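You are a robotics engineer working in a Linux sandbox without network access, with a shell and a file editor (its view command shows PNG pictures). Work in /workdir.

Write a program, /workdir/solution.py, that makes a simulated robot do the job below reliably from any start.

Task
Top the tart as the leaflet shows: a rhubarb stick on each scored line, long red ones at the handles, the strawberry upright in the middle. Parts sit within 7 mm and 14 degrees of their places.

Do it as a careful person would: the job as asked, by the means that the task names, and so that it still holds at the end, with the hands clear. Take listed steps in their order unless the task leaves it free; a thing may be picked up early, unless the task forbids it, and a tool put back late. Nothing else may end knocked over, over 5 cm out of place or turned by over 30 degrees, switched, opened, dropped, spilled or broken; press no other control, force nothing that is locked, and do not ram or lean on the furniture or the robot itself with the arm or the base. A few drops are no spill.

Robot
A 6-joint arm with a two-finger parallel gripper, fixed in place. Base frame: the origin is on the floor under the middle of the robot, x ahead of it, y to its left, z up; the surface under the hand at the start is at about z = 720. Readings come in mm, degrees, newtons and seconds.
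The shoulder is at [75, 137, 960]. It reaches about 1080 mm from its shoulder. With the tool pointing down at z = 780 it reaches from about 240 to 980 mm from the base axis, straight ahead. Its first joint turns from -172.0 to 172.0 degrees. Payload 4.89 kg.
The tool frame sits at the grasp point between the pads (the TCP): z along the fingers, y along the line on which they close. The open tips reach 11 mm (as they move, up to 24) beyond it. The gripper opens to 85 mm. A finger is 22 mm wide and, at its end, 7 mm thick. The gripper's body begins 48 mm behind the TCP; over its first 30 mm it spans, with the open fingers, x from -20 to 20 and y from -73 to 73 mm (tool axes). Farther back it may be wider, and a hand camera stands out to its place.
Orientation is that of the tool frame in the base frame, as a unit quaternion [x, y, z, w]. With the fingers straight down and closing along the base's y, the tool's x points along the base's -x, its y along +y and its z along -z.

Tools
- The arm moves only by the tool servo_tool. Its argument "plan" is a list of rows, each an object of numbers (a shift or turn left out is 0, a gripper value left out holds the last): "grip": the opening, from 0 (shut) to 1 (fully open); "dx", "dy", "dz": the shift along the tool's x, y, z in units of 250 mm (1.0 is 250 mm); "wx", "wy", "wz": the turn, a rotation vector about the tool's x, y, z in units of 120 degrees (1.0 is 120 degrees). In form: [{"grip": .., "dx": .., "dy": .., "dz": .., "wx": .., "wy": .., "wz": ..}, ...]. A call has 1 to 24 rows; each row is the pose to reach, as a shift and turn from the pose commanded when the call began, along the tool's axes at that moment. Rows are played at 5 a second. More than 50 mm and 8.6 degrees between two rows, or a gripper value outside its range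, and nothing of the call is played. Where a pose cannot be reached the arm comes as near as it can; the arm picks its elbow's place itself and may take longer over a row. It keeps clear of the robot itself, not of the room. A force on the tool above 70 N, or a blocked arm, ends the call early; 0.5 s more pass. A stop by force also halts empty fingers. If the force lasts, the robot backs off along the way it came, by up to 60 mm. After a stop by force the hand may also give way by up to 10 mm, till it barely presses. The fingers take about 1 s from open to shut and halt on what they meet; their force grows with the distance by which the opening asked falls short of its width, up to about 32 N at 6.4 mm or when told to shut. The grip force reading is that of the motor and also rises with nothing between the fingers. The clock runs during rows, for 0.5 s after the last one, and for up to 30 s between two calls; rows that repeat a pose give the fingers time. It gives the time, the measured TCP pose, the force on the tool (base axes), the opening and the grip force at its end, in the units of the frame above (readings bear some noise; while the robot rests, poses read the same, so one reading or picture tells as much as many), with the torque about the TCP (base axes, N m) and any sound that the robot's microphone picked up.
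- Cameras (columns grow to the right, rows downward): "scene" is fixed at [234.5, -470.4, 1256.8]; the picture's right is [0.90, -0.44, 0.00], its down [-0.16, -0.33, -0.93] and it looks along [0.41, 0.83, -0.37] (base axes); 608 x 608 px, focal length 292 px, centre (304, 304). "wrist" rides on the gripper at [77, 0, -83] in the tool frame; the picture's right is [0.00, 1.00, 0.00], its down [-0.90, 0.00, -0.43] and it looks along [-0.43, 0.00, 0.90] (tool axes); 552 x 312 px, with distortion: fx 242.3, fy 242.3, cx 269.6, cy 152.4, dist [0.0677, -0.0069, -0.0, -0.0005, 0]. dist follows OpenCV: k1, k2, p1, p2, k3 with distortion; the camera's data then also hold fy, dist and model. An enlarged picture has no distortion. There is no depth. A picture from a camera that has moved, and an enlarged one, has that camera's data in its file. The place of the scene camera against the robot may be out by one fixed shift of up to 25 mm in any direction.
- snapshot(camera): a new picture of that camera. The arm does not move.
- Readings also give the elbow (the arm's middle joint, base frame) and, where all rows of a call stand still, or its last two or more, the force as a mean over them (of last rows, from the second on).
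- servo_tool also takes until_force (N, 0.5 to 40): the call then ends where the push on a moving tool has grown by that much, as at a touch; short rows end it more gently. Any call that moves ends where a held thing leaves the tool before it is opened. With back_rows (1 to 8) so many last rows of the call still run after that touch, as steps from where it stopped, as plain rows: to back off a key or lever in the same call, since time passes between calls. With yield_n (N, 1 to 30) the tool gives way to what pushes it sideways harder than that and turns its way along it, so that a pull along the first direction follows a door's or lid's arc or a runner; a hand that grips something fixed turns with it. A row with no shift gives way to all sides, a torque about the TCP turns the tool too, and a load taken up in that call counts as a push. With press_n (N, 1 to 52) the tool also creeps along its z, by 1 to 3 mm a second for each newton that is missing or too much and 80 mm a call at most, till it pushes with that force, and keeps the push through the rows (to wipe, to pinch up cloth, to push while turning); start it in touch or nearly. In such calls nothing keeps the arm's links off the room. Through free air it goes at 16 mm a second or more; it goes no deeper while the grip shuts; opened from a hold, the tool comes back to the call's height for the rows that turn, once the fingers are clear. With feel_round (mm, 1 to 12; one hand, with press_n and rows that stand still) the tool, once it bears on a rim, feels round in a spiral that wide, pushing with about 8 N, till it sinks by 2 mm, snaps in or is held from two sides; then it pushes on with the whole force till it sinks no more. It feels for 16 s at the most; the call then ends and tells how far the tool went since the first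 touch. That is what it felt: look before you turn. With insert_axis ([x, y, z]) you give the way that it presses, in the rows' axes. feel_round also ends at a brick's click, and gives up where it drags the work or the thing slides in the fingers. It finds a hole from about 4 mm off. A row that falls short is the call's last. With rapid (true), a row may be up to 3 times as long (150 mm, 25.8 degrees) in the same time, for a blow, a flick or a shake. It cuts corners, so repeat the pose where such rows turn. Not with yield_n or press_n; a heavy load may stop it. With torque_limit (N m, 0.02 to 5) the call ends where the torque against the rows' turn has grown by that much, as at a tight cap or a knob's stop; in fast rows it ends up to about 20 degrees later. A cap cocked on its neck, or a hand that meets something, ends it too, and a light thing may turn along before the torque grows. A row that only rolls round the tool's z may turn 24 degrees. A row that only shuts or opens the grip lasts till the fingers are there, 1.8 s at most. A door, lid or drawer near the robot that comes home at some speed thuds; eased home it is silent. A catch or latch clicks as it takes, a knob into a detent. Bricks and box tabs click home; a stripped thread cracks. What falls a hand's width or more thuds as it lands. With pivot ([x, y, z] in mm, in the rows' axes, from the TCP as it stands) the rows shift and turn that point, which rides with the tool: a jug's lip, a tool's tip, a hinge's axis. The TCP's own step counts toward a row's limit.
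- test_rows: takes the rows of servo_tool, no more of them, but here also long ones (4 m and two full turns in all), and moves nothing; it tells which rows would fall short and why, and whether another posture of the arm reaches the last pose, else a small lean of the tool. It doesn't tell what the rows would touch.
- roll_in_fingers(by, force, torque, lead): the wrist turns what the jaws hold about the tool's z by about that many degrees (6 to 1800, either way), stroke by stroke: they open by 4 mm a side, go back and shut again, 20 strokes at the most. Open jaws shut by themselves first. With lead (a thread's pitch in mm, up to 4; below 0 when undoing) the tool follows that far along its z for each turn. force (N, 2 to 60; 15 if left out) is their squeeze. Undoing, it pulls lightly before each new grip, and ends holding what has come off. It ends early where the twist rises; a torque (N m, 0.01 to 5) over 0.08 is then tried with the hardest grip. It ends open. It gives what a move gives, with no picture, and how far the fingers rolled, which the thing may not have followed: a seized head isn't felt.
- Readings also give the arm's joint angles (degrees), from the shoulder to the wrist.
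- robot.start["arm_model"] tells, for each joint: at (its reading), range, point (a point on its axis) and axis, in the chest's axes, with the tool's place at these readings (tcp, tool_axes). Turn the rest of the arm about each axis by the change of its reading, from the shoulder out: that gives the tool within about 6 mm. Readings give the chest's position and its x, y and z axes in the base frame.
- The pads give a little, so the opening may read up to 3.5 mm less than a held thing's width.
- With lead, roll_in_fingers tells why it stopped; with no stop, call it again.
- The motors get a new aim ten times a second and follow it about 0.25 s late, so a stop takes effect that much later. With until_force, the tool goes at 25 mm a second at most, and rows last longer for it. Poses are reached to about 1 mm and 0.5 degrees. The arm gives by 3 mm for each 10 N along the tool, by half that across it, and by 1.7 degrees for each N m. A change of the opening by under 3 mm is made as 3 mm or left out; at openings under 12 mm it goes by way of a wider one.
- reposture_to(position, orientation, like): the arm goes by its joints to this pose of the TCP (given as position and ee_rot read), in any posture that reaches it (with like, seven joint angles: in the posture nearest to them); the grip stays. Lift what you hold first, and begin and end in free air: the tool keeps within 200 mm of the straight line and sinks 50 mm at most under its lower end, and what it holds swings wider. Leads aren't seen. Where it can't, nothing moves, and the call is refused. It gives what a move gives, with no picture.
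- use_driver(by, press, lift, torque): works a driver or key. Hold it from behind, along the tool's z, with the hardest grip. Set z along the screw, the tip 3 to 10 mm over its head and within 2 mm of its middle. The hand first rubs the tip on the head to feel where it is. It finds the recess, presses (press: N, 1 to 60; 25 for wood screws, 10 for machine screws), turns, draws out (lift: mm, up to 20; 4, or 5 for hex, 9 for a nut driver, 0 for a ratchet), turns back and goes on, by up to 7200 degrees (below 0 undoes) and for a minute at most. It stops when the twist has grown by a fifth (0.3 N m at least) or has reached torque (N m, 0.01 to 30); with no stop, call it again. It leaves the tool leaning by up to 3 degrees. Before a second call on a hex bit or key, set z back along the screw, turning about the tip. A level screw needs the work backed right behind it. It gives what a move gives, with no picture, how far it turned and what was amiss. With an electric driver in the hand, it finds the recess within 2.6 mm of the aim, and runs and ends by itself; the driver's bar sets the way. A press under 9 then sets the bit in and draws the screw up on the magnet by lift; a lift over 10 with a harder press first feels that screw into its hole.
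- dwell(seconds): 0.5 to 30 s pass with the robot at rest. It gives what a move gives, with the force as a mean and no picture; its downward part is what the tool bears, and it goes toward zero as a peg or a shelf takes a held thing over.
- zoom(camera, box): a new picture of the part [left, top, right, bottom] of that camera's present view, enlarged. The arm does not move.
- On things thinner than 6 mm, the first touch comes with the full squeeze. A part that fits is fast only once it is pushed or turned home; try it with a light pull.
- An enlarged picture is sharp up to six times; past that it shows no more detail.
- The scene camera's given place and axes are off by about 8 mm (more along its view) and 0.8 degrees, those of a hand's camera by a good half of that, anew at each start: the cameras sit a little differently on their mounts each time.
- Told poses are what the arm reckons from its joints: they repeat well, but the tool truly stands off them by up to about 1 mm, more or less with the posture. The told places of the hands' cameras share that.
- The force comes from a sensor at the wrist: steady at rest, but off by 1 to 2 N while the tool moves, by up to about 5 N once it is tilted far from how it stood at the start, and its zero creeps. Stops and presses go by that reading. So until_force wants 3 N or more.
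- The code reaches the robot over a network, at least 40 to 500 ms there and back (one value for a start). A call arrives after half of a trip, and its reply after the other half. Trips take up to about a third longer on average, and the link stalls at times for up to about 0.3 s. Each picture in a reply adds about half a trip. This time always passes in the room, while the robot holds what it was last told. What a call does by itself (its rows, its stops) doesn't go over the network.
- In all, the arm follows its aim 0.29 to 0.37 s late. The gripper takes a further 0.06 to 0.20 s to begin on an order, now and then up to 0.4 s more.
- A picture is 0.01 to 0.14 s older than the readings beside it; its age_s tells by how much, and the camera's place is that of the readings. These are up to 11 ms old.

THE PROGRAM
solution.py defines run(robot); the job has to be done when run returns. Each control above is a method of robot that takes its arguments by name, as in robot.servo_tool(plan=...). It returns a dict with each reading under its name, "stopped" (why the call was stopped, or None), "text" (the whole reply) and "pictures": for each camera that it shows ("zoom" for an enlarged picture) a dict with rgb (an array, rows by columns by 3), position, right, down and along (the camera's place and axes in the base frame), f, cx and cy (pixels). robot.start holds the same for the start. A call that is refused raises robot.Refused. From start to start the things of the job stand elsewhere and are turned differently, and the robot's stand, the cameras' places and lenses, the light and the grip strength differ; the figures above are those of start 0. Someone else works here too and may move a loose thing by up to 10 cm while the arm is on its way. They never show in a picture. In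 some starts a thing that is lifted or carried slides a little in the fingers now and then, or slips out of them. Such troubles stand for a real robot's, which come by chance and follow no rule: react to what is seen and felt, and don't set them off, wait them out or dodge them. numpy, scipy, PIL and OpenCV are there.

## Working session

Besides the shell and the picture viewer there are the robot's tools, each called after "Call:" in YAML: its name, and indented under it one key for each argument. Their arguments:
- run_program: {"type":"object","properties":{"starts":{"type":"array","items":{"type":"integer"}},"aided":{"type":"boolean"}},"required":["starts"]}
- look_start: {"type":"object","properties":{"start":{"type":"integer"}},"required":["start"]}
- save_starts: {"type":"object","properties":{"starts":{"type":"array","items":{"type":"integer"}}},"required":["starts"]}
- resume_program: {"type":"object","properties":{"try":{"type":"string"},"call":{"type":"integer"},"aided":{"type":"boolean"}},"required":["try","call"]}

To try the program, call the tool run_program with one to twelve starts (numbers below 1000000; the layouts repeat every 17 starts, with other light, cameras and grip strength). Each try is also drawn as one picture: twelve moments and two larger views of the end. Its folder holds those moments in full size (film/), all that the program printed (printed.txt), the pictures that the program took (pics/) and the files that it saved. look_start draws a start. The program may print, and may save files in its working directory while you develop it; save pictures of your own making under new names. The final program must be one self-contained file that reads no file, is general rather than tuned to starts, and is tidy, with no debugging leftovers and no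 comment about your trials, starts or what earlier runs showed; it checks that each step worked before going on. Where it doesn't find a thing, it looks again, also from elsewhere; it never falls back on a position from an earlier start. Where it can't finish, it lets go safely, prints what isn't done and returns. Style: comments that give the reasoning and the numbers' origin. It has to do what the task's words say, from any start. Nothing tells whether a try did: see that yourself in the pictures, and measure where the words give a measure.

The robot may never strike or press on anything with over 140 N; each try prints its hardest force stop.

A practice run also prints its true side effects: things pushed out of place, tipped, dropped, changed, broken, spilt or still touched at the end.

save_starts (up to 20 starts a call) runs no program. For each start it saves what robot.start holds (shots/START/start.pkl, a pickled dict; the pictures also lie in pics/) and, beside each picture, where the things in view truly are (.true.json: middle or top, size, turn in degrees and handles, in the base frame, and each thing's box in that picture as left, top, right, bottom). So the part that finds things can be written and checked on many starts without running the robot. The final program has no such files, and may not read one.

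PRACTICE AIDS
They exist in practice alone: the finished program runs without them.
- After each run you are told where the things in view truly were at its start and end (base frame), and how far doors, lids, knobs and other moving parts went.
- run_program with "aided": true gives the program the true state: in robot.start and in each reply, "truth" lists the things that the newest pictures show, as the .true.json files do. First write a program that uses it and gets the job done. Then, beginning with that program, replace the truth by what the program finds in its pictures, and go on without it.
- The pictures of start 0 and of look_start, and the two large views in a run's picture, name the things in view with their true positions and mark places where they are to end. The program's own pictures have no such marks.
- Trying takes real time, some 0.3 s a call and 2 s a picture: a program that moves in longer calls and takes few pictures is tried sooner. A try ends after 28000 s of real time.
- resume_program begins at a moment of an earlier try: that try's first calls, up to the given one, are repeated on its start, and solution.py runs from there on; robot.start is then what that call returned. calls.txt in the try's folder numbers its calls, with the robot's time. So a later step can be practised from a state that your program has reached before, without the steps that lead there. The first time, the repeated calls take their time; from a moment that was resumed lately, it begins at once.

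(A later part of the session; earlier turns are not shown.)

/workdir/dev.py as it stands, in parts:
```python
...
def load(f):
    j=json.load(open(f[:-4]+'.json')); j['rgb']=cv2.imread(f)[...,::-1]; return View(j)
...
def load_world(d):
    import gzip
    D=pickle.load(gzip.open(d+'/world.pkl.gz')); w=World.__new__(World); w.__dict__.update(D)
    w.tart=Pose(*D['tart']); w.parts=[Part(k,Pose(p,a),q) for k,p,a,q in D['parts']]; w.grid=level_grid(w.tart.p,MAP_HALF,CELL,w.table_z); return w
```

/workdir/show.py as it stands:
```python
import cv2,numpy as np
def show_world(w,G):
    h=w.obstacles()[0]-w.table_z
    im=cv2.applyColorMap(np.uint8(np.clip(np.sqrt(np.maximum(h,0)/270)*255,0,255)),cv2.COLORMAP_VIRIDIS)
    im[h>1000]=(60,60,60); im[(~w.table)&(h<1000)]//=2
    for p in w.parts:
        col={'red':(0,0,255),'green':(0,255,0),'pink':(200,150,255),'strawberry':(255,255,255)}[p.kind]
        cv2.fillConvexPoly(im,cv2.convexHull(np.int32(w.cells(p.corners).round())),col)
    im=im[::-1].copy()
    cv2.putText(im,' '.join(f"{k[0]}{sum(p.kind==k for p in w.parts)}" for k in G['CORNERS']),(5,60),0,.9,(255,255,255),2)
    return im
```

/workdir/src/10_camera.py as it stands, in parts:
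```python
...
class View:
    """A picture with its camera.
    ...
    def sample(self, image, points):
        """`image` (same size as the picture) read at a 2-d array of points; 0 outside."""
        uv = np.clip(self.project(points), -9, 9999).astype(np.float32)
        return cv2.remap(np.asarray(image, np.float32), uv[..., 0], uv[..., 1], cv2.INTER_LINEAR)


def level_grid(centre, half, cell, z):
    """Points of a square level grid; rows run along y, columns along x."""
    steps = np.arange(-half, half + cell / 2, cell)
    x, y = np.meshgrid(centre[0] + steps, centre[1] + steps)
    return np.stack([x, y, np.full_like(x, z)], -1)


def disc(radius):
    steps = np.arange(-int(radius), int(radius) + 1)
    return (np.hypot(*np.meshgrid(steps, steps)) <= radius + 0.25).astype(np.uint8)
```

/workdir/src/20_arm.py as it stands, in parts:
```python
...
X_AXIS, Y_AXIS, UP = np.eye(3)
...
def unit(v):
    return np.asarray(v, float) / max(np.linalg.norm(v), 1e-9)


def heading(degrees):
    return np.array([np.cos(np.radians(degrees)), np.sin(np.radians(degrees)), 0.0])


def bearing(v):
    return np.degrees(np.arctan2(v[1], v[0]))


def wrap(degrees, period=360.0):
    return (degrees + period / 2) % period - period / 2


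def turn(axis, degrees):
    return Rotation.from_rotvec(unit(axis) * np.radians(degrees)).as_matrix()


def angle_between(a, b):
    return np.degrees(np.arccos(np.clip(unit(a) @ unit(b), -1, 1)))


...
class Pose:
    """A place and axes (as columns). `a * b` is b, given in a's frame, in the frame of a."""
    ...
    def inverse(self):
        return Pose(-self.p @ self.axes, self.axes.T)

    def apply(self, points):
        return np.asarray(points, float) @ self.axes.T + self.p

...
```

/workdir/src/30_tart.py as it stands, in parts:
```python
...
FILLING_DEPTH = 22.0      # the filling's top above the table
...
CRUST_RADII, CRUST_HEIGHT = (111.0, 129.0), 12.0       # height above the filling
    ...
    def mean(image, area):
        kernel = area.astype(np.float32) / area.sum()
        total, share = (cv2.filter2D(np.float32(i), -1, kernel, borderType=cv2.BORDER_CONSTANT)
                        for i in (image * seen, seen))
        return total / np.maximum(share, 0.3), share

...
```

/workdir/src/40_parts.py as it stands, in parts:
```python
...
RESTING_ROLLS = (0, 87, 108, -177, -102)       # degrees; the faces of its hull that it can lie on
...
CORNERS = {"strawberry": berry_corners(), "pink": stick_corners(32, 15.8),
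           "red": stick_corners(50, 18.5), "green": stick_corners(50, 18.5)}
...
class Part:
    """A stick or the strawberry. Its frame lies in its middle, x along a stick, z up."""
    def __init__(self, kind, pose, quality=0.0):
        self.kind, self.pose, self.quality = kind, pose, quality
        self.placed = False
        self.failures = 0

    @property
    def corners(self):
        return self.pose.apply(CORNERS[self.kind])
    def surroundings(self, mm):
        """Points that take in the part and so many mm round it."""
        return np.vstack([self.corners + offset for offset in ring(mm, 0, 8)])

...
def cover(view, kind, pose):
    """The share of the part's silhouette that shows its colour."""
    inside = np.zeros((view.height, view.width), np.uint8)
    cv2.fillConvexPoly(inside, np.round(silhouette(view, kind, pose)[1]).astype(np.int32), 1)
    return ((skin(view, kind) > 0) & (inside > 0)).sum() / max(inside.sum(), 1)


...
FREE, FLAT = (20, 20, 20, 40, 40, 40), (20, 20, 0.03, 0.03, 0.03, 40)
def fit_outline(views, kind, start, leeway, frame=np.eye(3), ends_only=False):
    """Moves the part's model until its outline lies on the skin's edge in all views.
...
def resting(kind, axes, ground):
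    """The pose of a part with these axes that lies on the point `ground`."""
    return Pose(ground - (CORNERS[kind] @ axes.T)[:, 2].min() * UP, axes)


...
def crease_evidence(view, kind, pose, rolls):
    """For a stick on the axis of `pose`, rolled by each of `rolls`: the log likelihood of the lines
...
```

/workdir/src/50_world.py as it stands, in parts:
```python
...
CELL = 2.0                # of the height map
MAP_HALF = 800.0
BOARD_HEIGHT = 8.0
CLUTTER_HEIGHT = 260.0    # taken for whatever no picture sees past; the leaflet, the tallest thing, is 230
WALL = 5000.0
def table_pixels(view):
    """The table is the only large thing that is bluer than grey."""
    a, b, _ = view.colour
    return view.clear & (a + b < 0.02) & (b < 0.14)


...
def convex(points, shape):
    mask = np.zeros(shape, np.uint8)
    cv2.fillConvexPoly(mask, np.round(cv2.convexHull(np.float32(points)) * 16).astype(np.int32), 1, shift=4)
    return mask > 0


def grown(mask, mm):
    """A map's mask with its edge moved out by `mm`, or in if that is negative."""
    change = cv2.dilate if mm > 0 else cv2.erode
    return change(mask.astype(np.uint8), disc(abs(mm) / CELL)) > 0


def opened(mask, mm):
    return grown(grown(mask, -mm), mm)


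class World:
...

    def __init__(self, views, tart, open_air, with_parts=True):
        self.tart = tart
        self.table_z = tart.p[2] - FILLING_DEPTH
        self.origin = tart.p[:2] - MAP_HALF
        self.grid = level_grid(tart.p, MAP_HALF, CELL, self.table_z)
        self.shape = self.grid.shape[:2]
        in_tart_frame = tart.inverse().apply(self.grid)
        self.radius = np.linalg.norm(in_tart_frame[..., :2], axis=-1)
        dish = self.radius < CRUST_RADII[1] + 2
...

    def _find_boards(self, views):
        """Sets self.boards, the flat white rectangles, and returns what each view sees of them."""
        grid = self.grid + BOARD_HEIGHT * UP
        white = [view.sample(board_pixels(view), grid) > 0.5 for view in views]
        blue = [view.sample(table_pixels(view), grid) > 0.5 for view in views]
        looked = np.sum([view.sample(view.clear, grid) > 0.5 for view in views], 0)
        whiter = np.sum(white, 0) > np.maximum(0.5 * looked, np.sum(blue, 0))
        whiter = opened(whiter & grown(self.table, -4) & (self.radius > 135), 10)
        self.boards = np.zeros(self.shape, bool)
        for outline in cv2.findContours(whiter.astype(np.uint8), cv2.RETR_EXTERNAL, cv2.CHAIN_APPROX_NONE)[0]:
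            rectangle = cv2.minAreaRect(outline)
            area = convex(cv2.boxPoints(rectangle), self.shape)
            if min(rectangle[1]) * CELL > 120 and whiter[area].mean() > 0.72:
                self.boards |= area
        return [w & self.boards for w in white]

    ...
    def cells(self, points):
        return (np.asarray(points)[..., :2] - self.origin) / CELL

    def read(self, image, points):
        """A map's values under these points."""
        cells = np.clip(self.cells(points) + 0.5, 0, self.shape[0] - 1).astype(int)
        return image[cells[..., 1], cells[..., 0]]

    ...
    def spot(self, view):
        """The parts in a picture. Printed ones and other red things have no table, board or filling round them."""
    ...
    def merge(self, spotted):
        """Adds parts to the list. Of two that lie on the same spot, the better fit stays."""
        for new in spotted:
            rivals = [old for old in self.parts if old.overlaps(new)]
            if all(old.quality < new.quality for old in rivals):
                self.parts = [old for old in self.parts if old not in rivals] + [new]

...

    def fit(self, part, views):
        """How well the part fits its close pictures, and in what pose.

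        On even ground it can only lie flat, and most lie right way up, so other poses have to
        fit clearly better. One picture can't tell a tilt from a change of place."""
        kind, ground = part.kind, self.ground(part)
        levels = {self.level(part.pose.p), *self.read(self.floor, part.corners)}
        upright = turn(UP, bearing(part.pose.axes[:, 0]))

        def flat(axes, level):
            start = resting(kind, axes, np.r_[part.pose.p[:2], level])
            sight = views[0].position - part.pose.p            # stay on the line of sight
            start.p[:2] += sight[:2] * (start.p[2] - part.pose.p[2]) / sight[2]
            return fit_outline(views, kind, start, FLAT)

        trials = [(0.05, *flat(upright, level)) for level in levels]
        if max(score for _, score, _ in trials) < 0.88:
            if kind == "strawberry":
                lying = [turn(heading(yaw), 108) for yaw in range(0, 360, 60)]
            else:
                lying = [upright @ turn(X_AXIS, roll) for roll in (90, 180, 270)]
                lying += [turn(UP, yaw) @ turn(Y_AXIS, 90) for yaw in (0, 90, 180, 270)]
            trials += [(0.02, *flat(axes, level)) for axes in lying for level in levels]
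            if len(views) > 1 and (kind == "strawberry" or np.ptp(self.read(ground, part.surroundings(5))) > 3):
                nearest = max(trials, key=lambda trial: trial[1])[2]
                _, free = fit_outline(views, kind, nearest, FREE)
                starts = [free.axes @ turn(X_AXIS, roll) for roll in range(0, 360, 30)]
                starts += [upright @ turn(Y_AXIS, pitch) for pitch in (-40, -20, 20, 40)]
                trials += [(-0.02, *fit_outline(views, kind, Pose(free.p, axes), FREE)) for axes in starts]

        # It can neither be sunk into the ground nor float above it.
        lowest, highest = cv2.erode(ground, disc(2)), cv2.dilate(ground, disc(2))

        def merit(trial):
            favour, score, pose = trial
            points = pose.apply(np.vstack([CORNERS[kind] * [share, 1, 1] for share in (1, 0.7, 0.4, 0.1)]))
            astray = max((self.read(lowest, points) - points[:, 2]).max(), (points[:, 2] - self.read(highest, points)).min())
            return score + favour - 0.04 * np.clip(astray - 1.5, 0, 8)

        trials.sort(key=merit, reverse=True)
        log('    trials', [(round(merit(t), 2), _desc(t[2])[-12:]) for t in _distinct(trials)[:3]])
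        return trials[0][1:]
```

View /workdir/tmp/a.png

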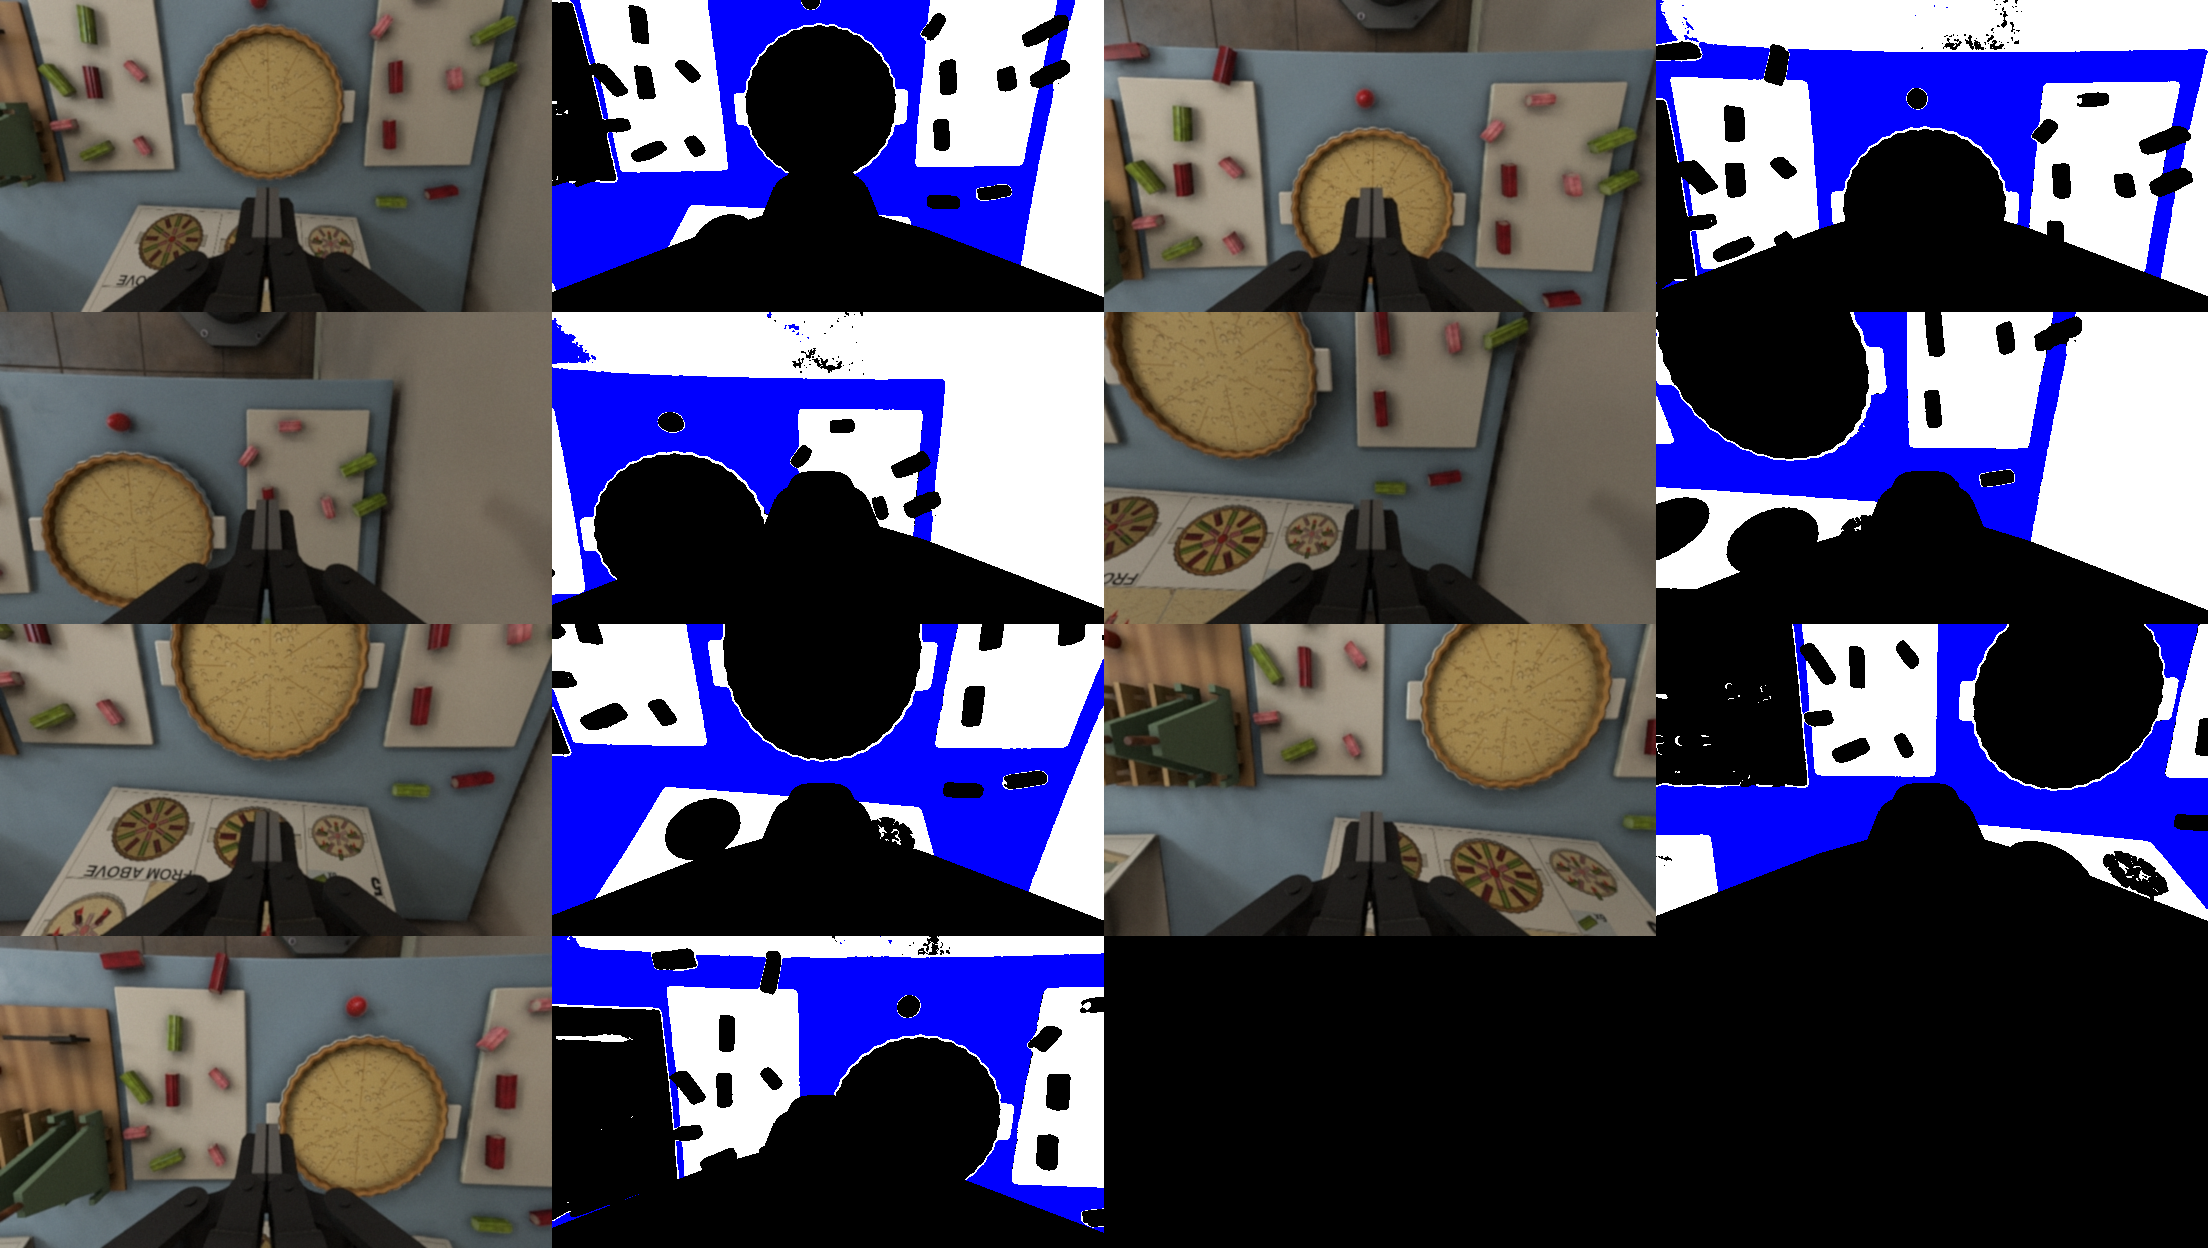

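```bash
cd /workdir && python3 - <<'E'
s=open('src/50_world.py').read()
old=s[s.index('    def __init__(self, views, tart, open_air'):s.index('    def _find_boards')]
new='''    def __init__(self, tart, open_air):
        self.tart, self.open_air = tart, open_air
        self.table_z = tart.p[2] - FILLING_DEPTH
        self.origin = tart.p[:2] - MAP_HALF
        self.grid = level_grid(tart.p, MAP_HALF, CELL, self.table_z)
        self.shape = self.grid.shape[:2]
        self.radius = np.linalg.norm((self.grid - tart.p)[..., :2], axis=-1)
        self.views, self.parts = [], []
        self.footprints = np.zeros(self.shape, bool)      # wherever a part has been seen

    def add(self, views, with_parts=True):
        """Makes the map anew with these further pictures, and lists the parts in them."""
        self.views += views
        in_tart_frame = self.tart.inverse().apply(self.grid)
        dish = self.radius < CRUST_RADII[1] + 2
        handles = (np.abs(in_tart_frame[..., 0]) < 147) & (np.abs(in_tart_frame[..., 1]) < 29)
        blue = self._find_table(dish)
        white = self._find_boards()
        self.floor = np.float32(self.table_z + BOARD_HEIGHT * self.boards)
        self.floor[handles] = self.tart.p[2] + 9
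        self.floor[dish] = self.tart.p[2] + CRUST_HEIGHT * (self.radius[dish] > CRUST_RADII[0])
        self.near_edge = ~grown(self.table, -30)
        self.near_table = grown(self.table, 20) & (self.radius < 620)

        for view in views if with_parts else ():
            self.merge(self.spot(view))
        for part in self.parts:
            self.footprints |= convex(self.cells(part.corners), self.shape)
        # The margin round the dish and the parts takes in their shadows.
        self.known = grown(np.any(blue, 0) & self.table, 2) | self.boards | grown(dish | handles | self.footprints, 12)

        # Whatever else is on the table is no taller than the lowest line of sight that passes over it.
        clutter = np.float32(CLUTTER_HEIGHT * opened(self.table & ~self.known, 4))
        for view, b, w in zip(self.views, blue, white):
            floor_seen = grown(b & self.table | w, -2).astype(np.uint8)
            for height in np.arange(12, CLUTTER_HEIGHT, 4):
                shrink = 1 - height / (view.position[2] - self.table_z)
                if shrink > 0.1:
                    to_height = np.c_[np.eye(2) * shrink, self.cells(view.position) * (1 - shrink)]
                    passes = cv2.warpAffine(floor_seen, to_height, self.shape[::-1], flags=cv2.INTER_NEAREST) > 0
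                    clutter[passes] = np.minimum(clutter[passes], height)

        # The skirting keeps the table's edge 17 mm off a wall, and the hull errs outward by some 4 mm.
        free = cv2.findNonZero((grown(self.table, 12) | self.footprints).astype(np.uint8))
        room = convex(np.vstack([cv2.convexHull(free)[:, 0], self.cells(self.open_air)]), self.shape)
        self.fixed = np.float32(np.where(room, np.where(clutter > 0, self.table_z + clutter, 0), WALL))
        self._fixed_with_margins = [cv2.dilate(self.fixed, disc(mm / CELL)) + up for mm, up in ((0, 2), (10, 8), (24, 20))]
        return self

    def _find_table(self, dish):
        """Sets self.table, the hull of the top, and returns the bare top that each view sees."""
        def joined_to_dish(mask, gap):
            _, pieces = cv2.connectedComponents((grown(mask, gap / 2) | dish).astype(np.uint8))
            return mask & (pieces == pieces[dish][0]) | dish

        blue = [view.sample(table_pixels(view), self.grid) > 0.5 for view in self.views]
        looked = np.sum([view.sample(view.clear, self.grid) > 0.5 for view in self.views], 0)
        agreed = opened(np.sum(blue, 0) > 0.55 * looked, 4)
        top = joined_to_dish(agreed, 16)
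        # The room's floor mirrors the sky in places. That is cut off along the table's front
        # edge, which is the longest straight piece of the outline on the robot's side.
        edge = self.grid[top & ~grown(top, -2)] - self.tart.p
        lines = []
        for yaw in bearing(self.tart.p - self.open_air.mean(0)) + np.arange(-45, 45, 0.25):
            counts, limits = np.histogram(edge @ heading(yaw), np.arange(-600, -140, 2))
            counts = counts[1:] + counts[:-1]
            lines.append((counts.max(), yaw, limits[counts.argmax()]))
        count, yaw, front = max(lines)
        if count * CELL > 350 and len(self.views) > 1:
            # Behind that edge, pieces of the top may be parted by the length of a stick.
            top = joined_to_dish(agreed & ((self.grid - self.tart.p) @ heading(yaw) > front), 70)
        self.table = convex(cv2.findNonZero(top.astype(np.uint8)), self.shape)
        return blue

'''
s=s.replace(old,new)
s=s.replace('''    def _find_boards(self, views):
        """Sets self.boards, the flat white rectangles, and returns what each view sees of them."""
        grid = self.grid + BOARD_HEIGHT * UP
''','''    def _find_boards(self):
        """Sets self.boards, the flat white rectangles, and returns what each view sees of them."""
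        views, grid = self.views, self.grid + BOARD_HEIGHT * UP
''')
s=s[:s.index('    def fit(self, part, views):')]+'''    def fit(self, part, views):
        """Fits the part to close pictures of it. Returns the share of its outline that fits, its
        pose, and the log odds by which its roll beats any other.

        On even ground it can only lie flat, and most lie right way up, so other poses have to
        fit clearly better. One picture can't tell a tilt from a change of place."""
        kind, ground = part.kind, self.ground(part)
        levels = {self.level(part.pose.p), *self.read(self.floor, part.corners)}
        around = part.surroundings(5)
        uneven = np.ptp(self.read(ground, around)) > 3 or not self.read(self.table, around).all()
        lowest, highest = cv2.erode(ground, disc(2)), cv2.dilate(ground, disc(2))

        def flat(axes, place, favour):
            sight = views[0].position - place
            for level in levels:
                start = resting(kind, axes, np.r_[place[:2], level])
                start.p[:2] += sight[:2] * (start.p[2] - place[2]) / sight[2]      # stay on the line of sight
                yield favour, *fit_outline(views, kind, start, FLAT)

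        def merit(trial):
            # It can neither be sunk into the ground nor float above it.
            favour, score, pose = trial
            points = pose.apply(np.vstack([CORNERS[kind] * [share, 1, 1] for share in (1, 0.7, 0.4, 0.1)]))
            sunk = (self.read(lowest, points) - points[:, 2]).max()
            afloat = (points[:, 2] - self.read(highest, points)).min()
            return score + favour - 0.04 * np.clip(max(sunk, afloat) - 1.5, 0, 8)

        upright = turn(UP, bearing(part.pose.axes[:, 0]))
        trials = list(flat(upright, part.pose.p, 0.05))
        if max(score for _, score, _ in trials) < 0.88:
            if kind == "strawberry":
                others = [turn(heading(yaw), 108) for yaw in range(0, 360, 60)]              # on its flank
            else:
                others = [turn(UP, yaw) @ turn(Y_AXIS, 90) for yaw in range(0, 360, 90)]     # on end
            trials += [trial for axes in others for trial in flat(axes, part.pose.p, -0.05)]
            if len(views) > 1 and (uneven or kind == "strawberry"):
                nearest = max(trials, key=merit)[2]
                trials += [(-0.02, *fit_outline(views, kind, Pose(nearest.p, nearest.axes @ turn(Y_AXIS, pitch)), FREE))
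                           for pitch in (0, -30, 30)]
        _, score, pose = max(trials, key=merit)
        if kind == "strawberry" or abs(pose.axes[2, 0]) > 0.9:
            return score, pose, np.inf

        axis, roll, certainty = find_roll(views, kind, pose, uneven)
        rest = min(RESTING_ROLLS, key=lambda rest: abs(wrap(rest - roll)))
        may_rest = abs(wrap(rest - roll)) < 10
        trials = list(flat(turn(UP, bearing(axis.axes[:, 0])) @ turn(X_AXIS, rest if may_rest else roll), pose.p, 0.05 * may_rest))
        if len(views) > 1 and (uneven or not may_rest):
            start = Pose(pose.p, axis.axes @ turn(X_AXIS, roll))
            trials.append((0, *fit_outline(views, kind, start, (20, 20, 20, 0.03, 40, 40), start.axes)))
        return *max(trials, key=merit)[1:], certainty
'''
open('src/50_world.py','w').write(s)

s=open('src/40_parts.py').read()
s+='''

def find_roll(views, kind, pose, uneven):
    """How a stick on the axis of `pose` is rolled. Returns the frame of that axis, the roll about
    it, and the log odds against any quite different roll."""
    rolls = np.arange(-180, 180, 3)
    resting_there = np.abs(wrap(rolls[:, None] - RESTING_ROLLS)).min(1) < 5
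    # Nine in ten lie right way up, and only an edge or a neighbour holds one at an odd roll.
    prior = 2.5 * (np.abs(rolls) < 30) - (1 if uneven else 4) * ~resting_there
    frames = []
    for along in (pose.axes[:, 0], -pose.axes[:, 0]):            # the section is lopsided
        side = unit(np.cross(UP, along))
        frames.append(Pose(pose.p, np.column_stack([along, side, np.cross(along, side)])))
    evidence = np.array([prior + sum(crease_evidence(view, kind, frame, rolls) for view in views) for frame in frames])
    end, best = np.unravel_index(evidence.argmax(), evidence.shape)
    different = np.abs(wrap(np.array([rolls, -rolls]) - rolls[best] * (1, -1)[end])) > 35
    return frames[end], rolls[best], evidence.max() - evidence[different].max()
'''
s=s.replace('''        self.failures = 0

''','''        self.failures = 0
        self.failed_grips = []          # the tool's axes

''')
open('src/40_parts.py','w').write(s)
E
cat > t5.py <<'E'
from dev import *
from multiprocessing import Pool
S=pickle.load(open('tmp/S.pkl','rb')); W={}
def one(s):
    t=s['t']; k=s['kind']; V=[View(*v) for v in s['views']]; tilt=t.get('tilt',0)
    if s['run'] not in W: W[s['run']]=load_world(s['run'])
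    w=W[s['run']]; w.parts=[]
    part=Part(k,Pose(np.array(t['centre'])+[1,-1,0],turn(UP,t['yaw']+3+180*(s['idx'][0]%2))))
    t0=time.time(); a,p1,c1=w.fit(part,V[:1]); part.pose=p1
    sc,p,c=w.fit(part,V); per=[fit_outline([v],k,p,(.01,)*6)[0] for v in V]; cov=[cover(v,k,p) for v in V]
    return s['run'][5:],s['idx'],k,tilt,round(angle_between(p1.axes[:,2],UP)),round(angle_between(p.axes[:,2],UP)),round(sc,2),round(c,1),(p.p-t['centre']).round(1),round(wrap(bearing(p.axes[:,0])-t['yaw'],180)),np.round(per,2),np.round(cov,2),round(time.time()-t0,1)
if __name__=='__main__':
  cv2.setNumThreads(1)
  with Pool(4) as P: R=P.map(one,S)
  for r in R:
    if abs(r[3]-r[5])>4 or r[6]<.6 or r[7]<5 or np.abs(r[8]).max()>2 or abs(r[3]-r[4])>30: print(*r)
  print(np.percentile([r[6] for r in R],[1,10,50]),np.mean([r[-1] for r in R]))
E
nproc; OMP_NUM_THREADS=1 python3 t5.py
```

```text
2multiprocessing.pool.RemoteTraceback: 
"""
Traceback (most recent call last):
  File "/workdir/t5.py", line 6, in one
    if s['run'] not in W: W[s['run']]=load_world(s['run'])
                                      ~~~~~~~~~~^^^^^^^^^^
  File "/workdir/dev.py", line 34, in load_world
    D=pickle.load(gzip.open(d+'/world.pkl.gz')); w=World.__new__(World); w.__dict__.update(D)
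                  ~~~~~~~~~^^^^^^^^^^^^^^^^^^^
FileNotFoundError: [Errno 2] No such file or directory: 'runs/010_start4/world.pkl.gz'
"""

The above exception was the direct cause of the following exception:

Traceback (most recent call last):
  File "/workdir/t5.py", line 14, in <module>
    with Pool(4) as P: R=P.map(one,S)
                         ~~~~~^^^^^^^
FileNotFoundError: [Errno 2] No such file or directory: 'runs/010_start4/world.pkl.gz'
```

```bash
cd /workdir && ls src && wc -l src/* && cat src/00_head.py src/10_camera.py src/20_arm.py
```

```text
00_head.py
10_camera.py
20_arm.py
25_hand.py
27_eye.py
30_tart.py
40_parts.py
50_world.py
60_plan.py
70_job.py
90_dev.py
   10 src/00_head.py
   91 src/10_camera.py
  171 src/20_arm.py
   48 src/25_hand.py
   42 src/27_eye.py
  132 src/30_tart.py
  305 src/40_parts.py
  265 src/50_world.py
  168 src/60_plan.py
  427 src/70_job.py
   52 src/90_dev.py
 1711 total
from functools import cached_property, lru_cache
from itertools import combinations, groupby, product

import cv2
import numpy as np
from scipy import ndimage
from scipy.optimize import least_squares, minimize
from scipy.signal import find_peaks
from scipy.spatial.transform import Rotation

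# --------------------------------------------------------------------------- pictures

class View:
    """A picture with its camera.

    `fingers` are the convex pieces of the hand that stand in the picture. `fix` is the
    camera's mounting error, a shift (mm) and a rotation vector in its own axes, and `cast`
    its colour cast; both are measured once the tart has been found."""

    def __init__(self, picture, fingers=(), fix=None, cast=(0, 0)):
        self.picture, self.fingers, self.fix, self.cast = picture, fingers, fix, cast
        self.rgb = np.ascontiguousarray(picture["rgb"])
        self.height, self.width = self.rgb.shape[:2]
        self.f = np.array([picture["f"], picture.get("fy", picture["f"])], float)
        self.centre = np.array([picture["cx"], picture["cy"]], float)
        self.dist = picture.get("dist")
        told = np.column_stack([picture["right"], picture["down"], picture["along"]])
        self.axes = Rotation.from_matrix(told).as_matrix()
        self.position = np.array(picture["position"], float)
        if fix is not None:
            self.position = self.position + self.axes @ fix[:3]
            self.axes = self.axes @ Rotation.from_rotvec(fix[3:]).as_matrix()

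    def corrected(self, fix, cast=(0, 0)):
        return View(self.picture, self.fingers, fix, cast)

    @cached_property
    def colour(self):
        """log(R/G), log(G/B) and log brightness. Shade leaves the first two alone and a
        colour cast only adds a constant to them."""
        logs = np.log(cv2.GaussianBlur(self.rgb.astype(np.float32), (0, 0), 0.7) + 6)
        return (logs[..., 0] - logs[..., 1] - np.float32(self.cast[0]),
                logs[..., 1] - logs[..., 2] - np.float32(self.cast[1]), logs.mean(-1))

    @cached_property
    def clear(self):
        """The pixels that the fingers don't hide. They are some 100 mm from the lens, and
        may seem 8 mm off their place until the mounting error is known."""
        hidden = np.zeros((self.height, self.width), np.uint8)
        margin = int((8 if self.fix is None else 1.2) * self.f[0] / 100) + 1
        for corners in self.fingers:
            hull = cv2.convexHull(np.round(self.project(corners)).astype(np.int32))
            cv2.fillConvexPoly(hidden, hull, 1)
            cv2.polylines(hidden, [hull], True, 1, 2 * margin)
        return hidden == 0

    def _lens(self, xy):
        k1, k2, p1, p2, k3 = self.dist
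        x, y = xy[..., 0], xy[..., 1]
        r2 = np.minimum(x * x + y * y, 4.0)   # the polynomial folds back far outside the picture
        radial = 1 + r2 * (k1 + r2 * (k2 + r2 * k3))
        return np.stack([x * radial + 2 * p1 * x * y + p2 * (r2 + 2 * x * x),
                         y * radial + p1 * (r2 + 2 * y * y) + 2 * p2 * x * y], -1)

    def project(self, points):
        """Array coordinates (column, row) of points; far off the picture if behind it."""
        local = (np.asarray(points, float) - self.position) @ self.axes
        xy = local[..., :2] / np.maximum(local[..., 2:], 1e-3)
        if self.dist is not None:
            xy = self._lens(xy)
        return xy * self.f + self.centre - 0.5

    def rays(self, pixels):
        seen = (np.asarray(pixels, float) + 0.5 - self.centre) / self.f
        xy = seen
        if self.dist is not None:
            for _ in range(8):
                xy = xy + seen - self._lens(xy)
        return np.concatenate([xy, np.ones_like(xy[..., :1])], -1) @ self.axes.T

    def on_plane(self, pixels, z):
        """Where the pixels' rays meet the level plane at height z."""
        rays = self.rays(pixels)
        return self.position + rays * ((z - self.position[2]) / np.minimum(rays[..., 2:], -1e-3))

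    def sample(self, image, points):
        """`image` (same size as the picture) read at a 2-d array of points; 0 outside."""
        uv = np.clip(self.project(points), -9, 9999).astype(np.float32)
        return cv2.remap(np.asarray(image, np.float32), uv[..., 0], uv[..., 1], cv2.INTER_LINEAR)


def level_grid(centre, half, cell, z):
    """Points of a square level grid; rows run along y, columns along x."""
    steps = np.arange(-half, half + cell / 2, cell)
    x, y = np.meshgrid(centre[0] + steps, centre[1] + steps)
    return np.stack([x, y, np.full_like(x, z)], -1)


def disc(radius):
    steps = np.arange(-int(radius), int(radius) + 1)
    return (np.hypot(*np.meshgrid(steps, steps)) <= radius + 0.25).astype(np.uint8)
# --------------------------------------------------------------------------- the arm

X_AXIS, Y_AXIS, UP = np.eye(3)
TOOL_DOWN = np.diag([-1.0, 1.0, -1.0])      # fingers down, camera looking towards +x
FULL_OPENING = 85.0


def unit(v):
    return np.asarray(v, float) / max(np.linalg.norm(v), 1e-9)


def heading(degrees):
    return np.array([np.cos(np.radians(degrees)), np.sin(np.radians(degrees)), 0.0])


def bearing(v):
    return np.degrees(np.arctan2(v[1], v[0]))


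def wrap(degrees, period=360.0):
    return (degrees + period / 2) % period - period / 2


def turn(axis, degrees):
    return Rotation.from_rotvec(unit(axis) * np.radians(degrees)).as_matrix()


def angle_between(a, b):
    return np.degrees(np.arccos(np.clip(unit(a) @ unit(b), -1, 1)))


def tool_axes(yaw, pitch=0.0):
    """The camera looks towards `yaw`; a positive pitch makes it look more steeply down."""
    return turn(UP, yaw) @ TOOL_DOWN @ turn([0, 1, 0], pitch)


class Pose:
    """A place and axes (as columns). `a * b` is b, given in a's frame, in the frame of a."""

    def __init__(self, p, axes):
        self.p, self.axes = np.array(p, float), np.array(axes, float)

    def __mul__(self, other):
        return Pose(self.apply(other.p), self.axes @ other.axes)

    def inverse(self):
        return Pose(-self.p @ self.axes, self.axes.T)

    def apply(self, points):
        return np.asarray(points, float) @ self.axes.T + self.p

    def shifted(self, by):
        return Pose(self.p + by, self.axes)

    def at_height(self, z):
        return Pose([self.p[0], self.p[1], z], self.axes)


def tip_reach(opening):
    """How far the fingertips stand beyond the TCP: 11 mm open, 24 mm shut, on the arc
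    of the 57 mm finger links."""
    return np.sqrt(57.15 ** 2 - (opening / 2 - 5.4) ** 2) - 32.8


class Arm:
    """Moves the tool between poses of the base frame and knows what it can reach."""

    def __init__(self, robot):
        self.robot = robot
        self.reading = robot.start
        self.aim = self.pose
        self.asked_opening = robot.start["opening"]
        # Link lengths, from the joints' points: base, shoulder, (unused), elbow, three of the wrist.
        model = robot.start["arm_model"]
        point, axis = np.array(model["point"]), np.array(model["axis"])
        self.shoulder = point[0] + robot.start["chest position"]
        flat = point - np.outer((point - point[0]) @ axis[1], axis[1])
        self.span = np.linalg.norm(flat[3] - flat[1]) + np.linalg.norm(flat[4] - flat[3])
        self.side_step = (point[5] - point[0]) @ axis[1]
        self.wrist_link = abs((point[6] - point[5]) @ axis[5])
        self.hand_length = abs((np.array(model["tcp"]) - point[5]) @ axis[6])

    @property
    def pose(self):
        return Pose(self.reading["position"], Rotation.from_quat(self.reading["ee_rot"]).as_matrix())

    @property
    def opening(self):
        return self.reading["opening"]

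    def azimuth(self, p):
        return bearing(np.asarray(p)[:2] - self.shoulder[:2])

    def wrist(self, pose):
        """For a tool pose: the centres of the wrist's three housings, and whether the
        arm gets there in its present posture with some room at every joint."""
        outer = pose.p - self.hand_length * pose.axes[:, 2]
        radius = max(np.linalg.norm((outer - self.shoulder)[:2]), self.side_step + 1)
        left = heading(self.azimuth(outer) - np.degrees(np.arcsin(self.side_step / radius)) + 90)
        back = np.cross(left, pose.axes[:, 2])
        middle = outer + self.wrist_link * unit(back)
        inner = middle - self.side_step * left
        roll = np.degrees(np.arctan2(back @ pose.axes[:, 1], back @ pose.axes[:, 0]))
        stretch = np.linalg.norm(inner - self.shoulder)
        # A stretched elbow and a wrist with its outer axes in line are singular.
        fine = 330 < stretch < self.span - 15 and abs(roll) < 166 and np.linalg.norm(back) > 0.4
        return np.array([outer, middle, inner]), fine

    def swing_and_roll(self, pose):
        down = pose.axes[:, 2]
        swing = unit(np.cross(-UP, down)) * np.radians(angle_between(-UP, down))
        level = Rotation.from_rotvec(-swing).as_matrix() @ pose.axes
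        azimuth = self.azimuth(pose.p)
        # The last joint's dead zone lies half a turn from the arm's own plane, which
        # runs about 12 degrees to the right of the tool.
        return swing, azimuth - 12 + wrap(bearing(-level[:, 0]) - azimuth + 12)

    def line(self, start, end, step=40.0, step_angle=7.5):
        """Poses along the straight way, easing in and out. The tool rolls the way round
        that keeps the last joint within its range."""
        (swing0, yaw0), (swing1, yaw1) = self.swing_and_roll(start), self.swing_and_roll(end)
        angle = np.hypot(yaw1 - yaw0, np.degrees(np.linalg.norm(swing1 - swing0))) * 1.1
        steps = max(np.linalg.norm(end.p - start.p) / step, angle / step_angle)
        if steps < 0.005:
            return [end]
        speeds = np.array([0.5] + [1.0] * int(np.ceil(max(steps - 0.8, 0))) + [0.3])
        return [Pose(start.p + t * (end.p - start.p),
                     Rotation.from_rotvec(swing0 + t * (swing1 - swing0)).as_matrix()
                     @ tool_axes(yaw0 + t * (yaw1 - yaw0)))
                for t in np.cumsum(speeds) / speeds.sum()]

    def through(self, poses, start=None, **steps):
        path = []
        for pose in poses:
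            path += self.line(path[-1] if path else start or self.aim, pose, **steps)
        return path

    def play(self, path, opening=None, **options):
        """Plays a path, 24 rows a call. Returns False if it was stopped or fell short."""
        if opening is not None:
            self.asked_opening = opening
        for first in range(0, len(path), 24):
            rows, part = [], path[first:first + 24]
            for pose in part:
                step = self.aim.inverse() * pose
                values = np.r_[step.p / 250, Rotation.from_matrix(step.axes).as_rotvec(degrees=True) / 120]
                rows.append(dict(zip(("dx", "dy", "dz", "wx", "wy", "wz"), map(float, values))))
                if opening is not None:
                    rows[-1]["grip"] = float(np.clip(opening / FULL_OPENING, 0, 1))
            self.reading = self.robot.servo_tool(plan=rows, **options)
            self.aim = part[-1]
            error = self.aim.inverse() * self.pose
            miss = max(np.linalg.norm(error.p), 2 * np.degrees(Rotation.from_matrix(error.axes).magnitude()))
            if self.reading["stopped"] or miss > 2.5:
                self.aim = self.pose          # the robot, too, goes on from where it got to
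            if self.reading["stopped"] or miss > 6:
                return False
        return True

    def move(self, *poses, opening=None, **steps):
        return self.play(self.through(poses, **steps), opening)

    def feel(self, stops, force):
        """Goes through (pose, mm a row) stops till it meets that force. Returns True if it did."""
        path = []
        for pose, step in stops:
            path += self.line(path[-1] if path else self.aim, pose, step=step, step_angle=4)
        return not self.play(path, until_force=force)

    def set_opening(self, opening):
        self.play([self.aim] * 2, opening)
```

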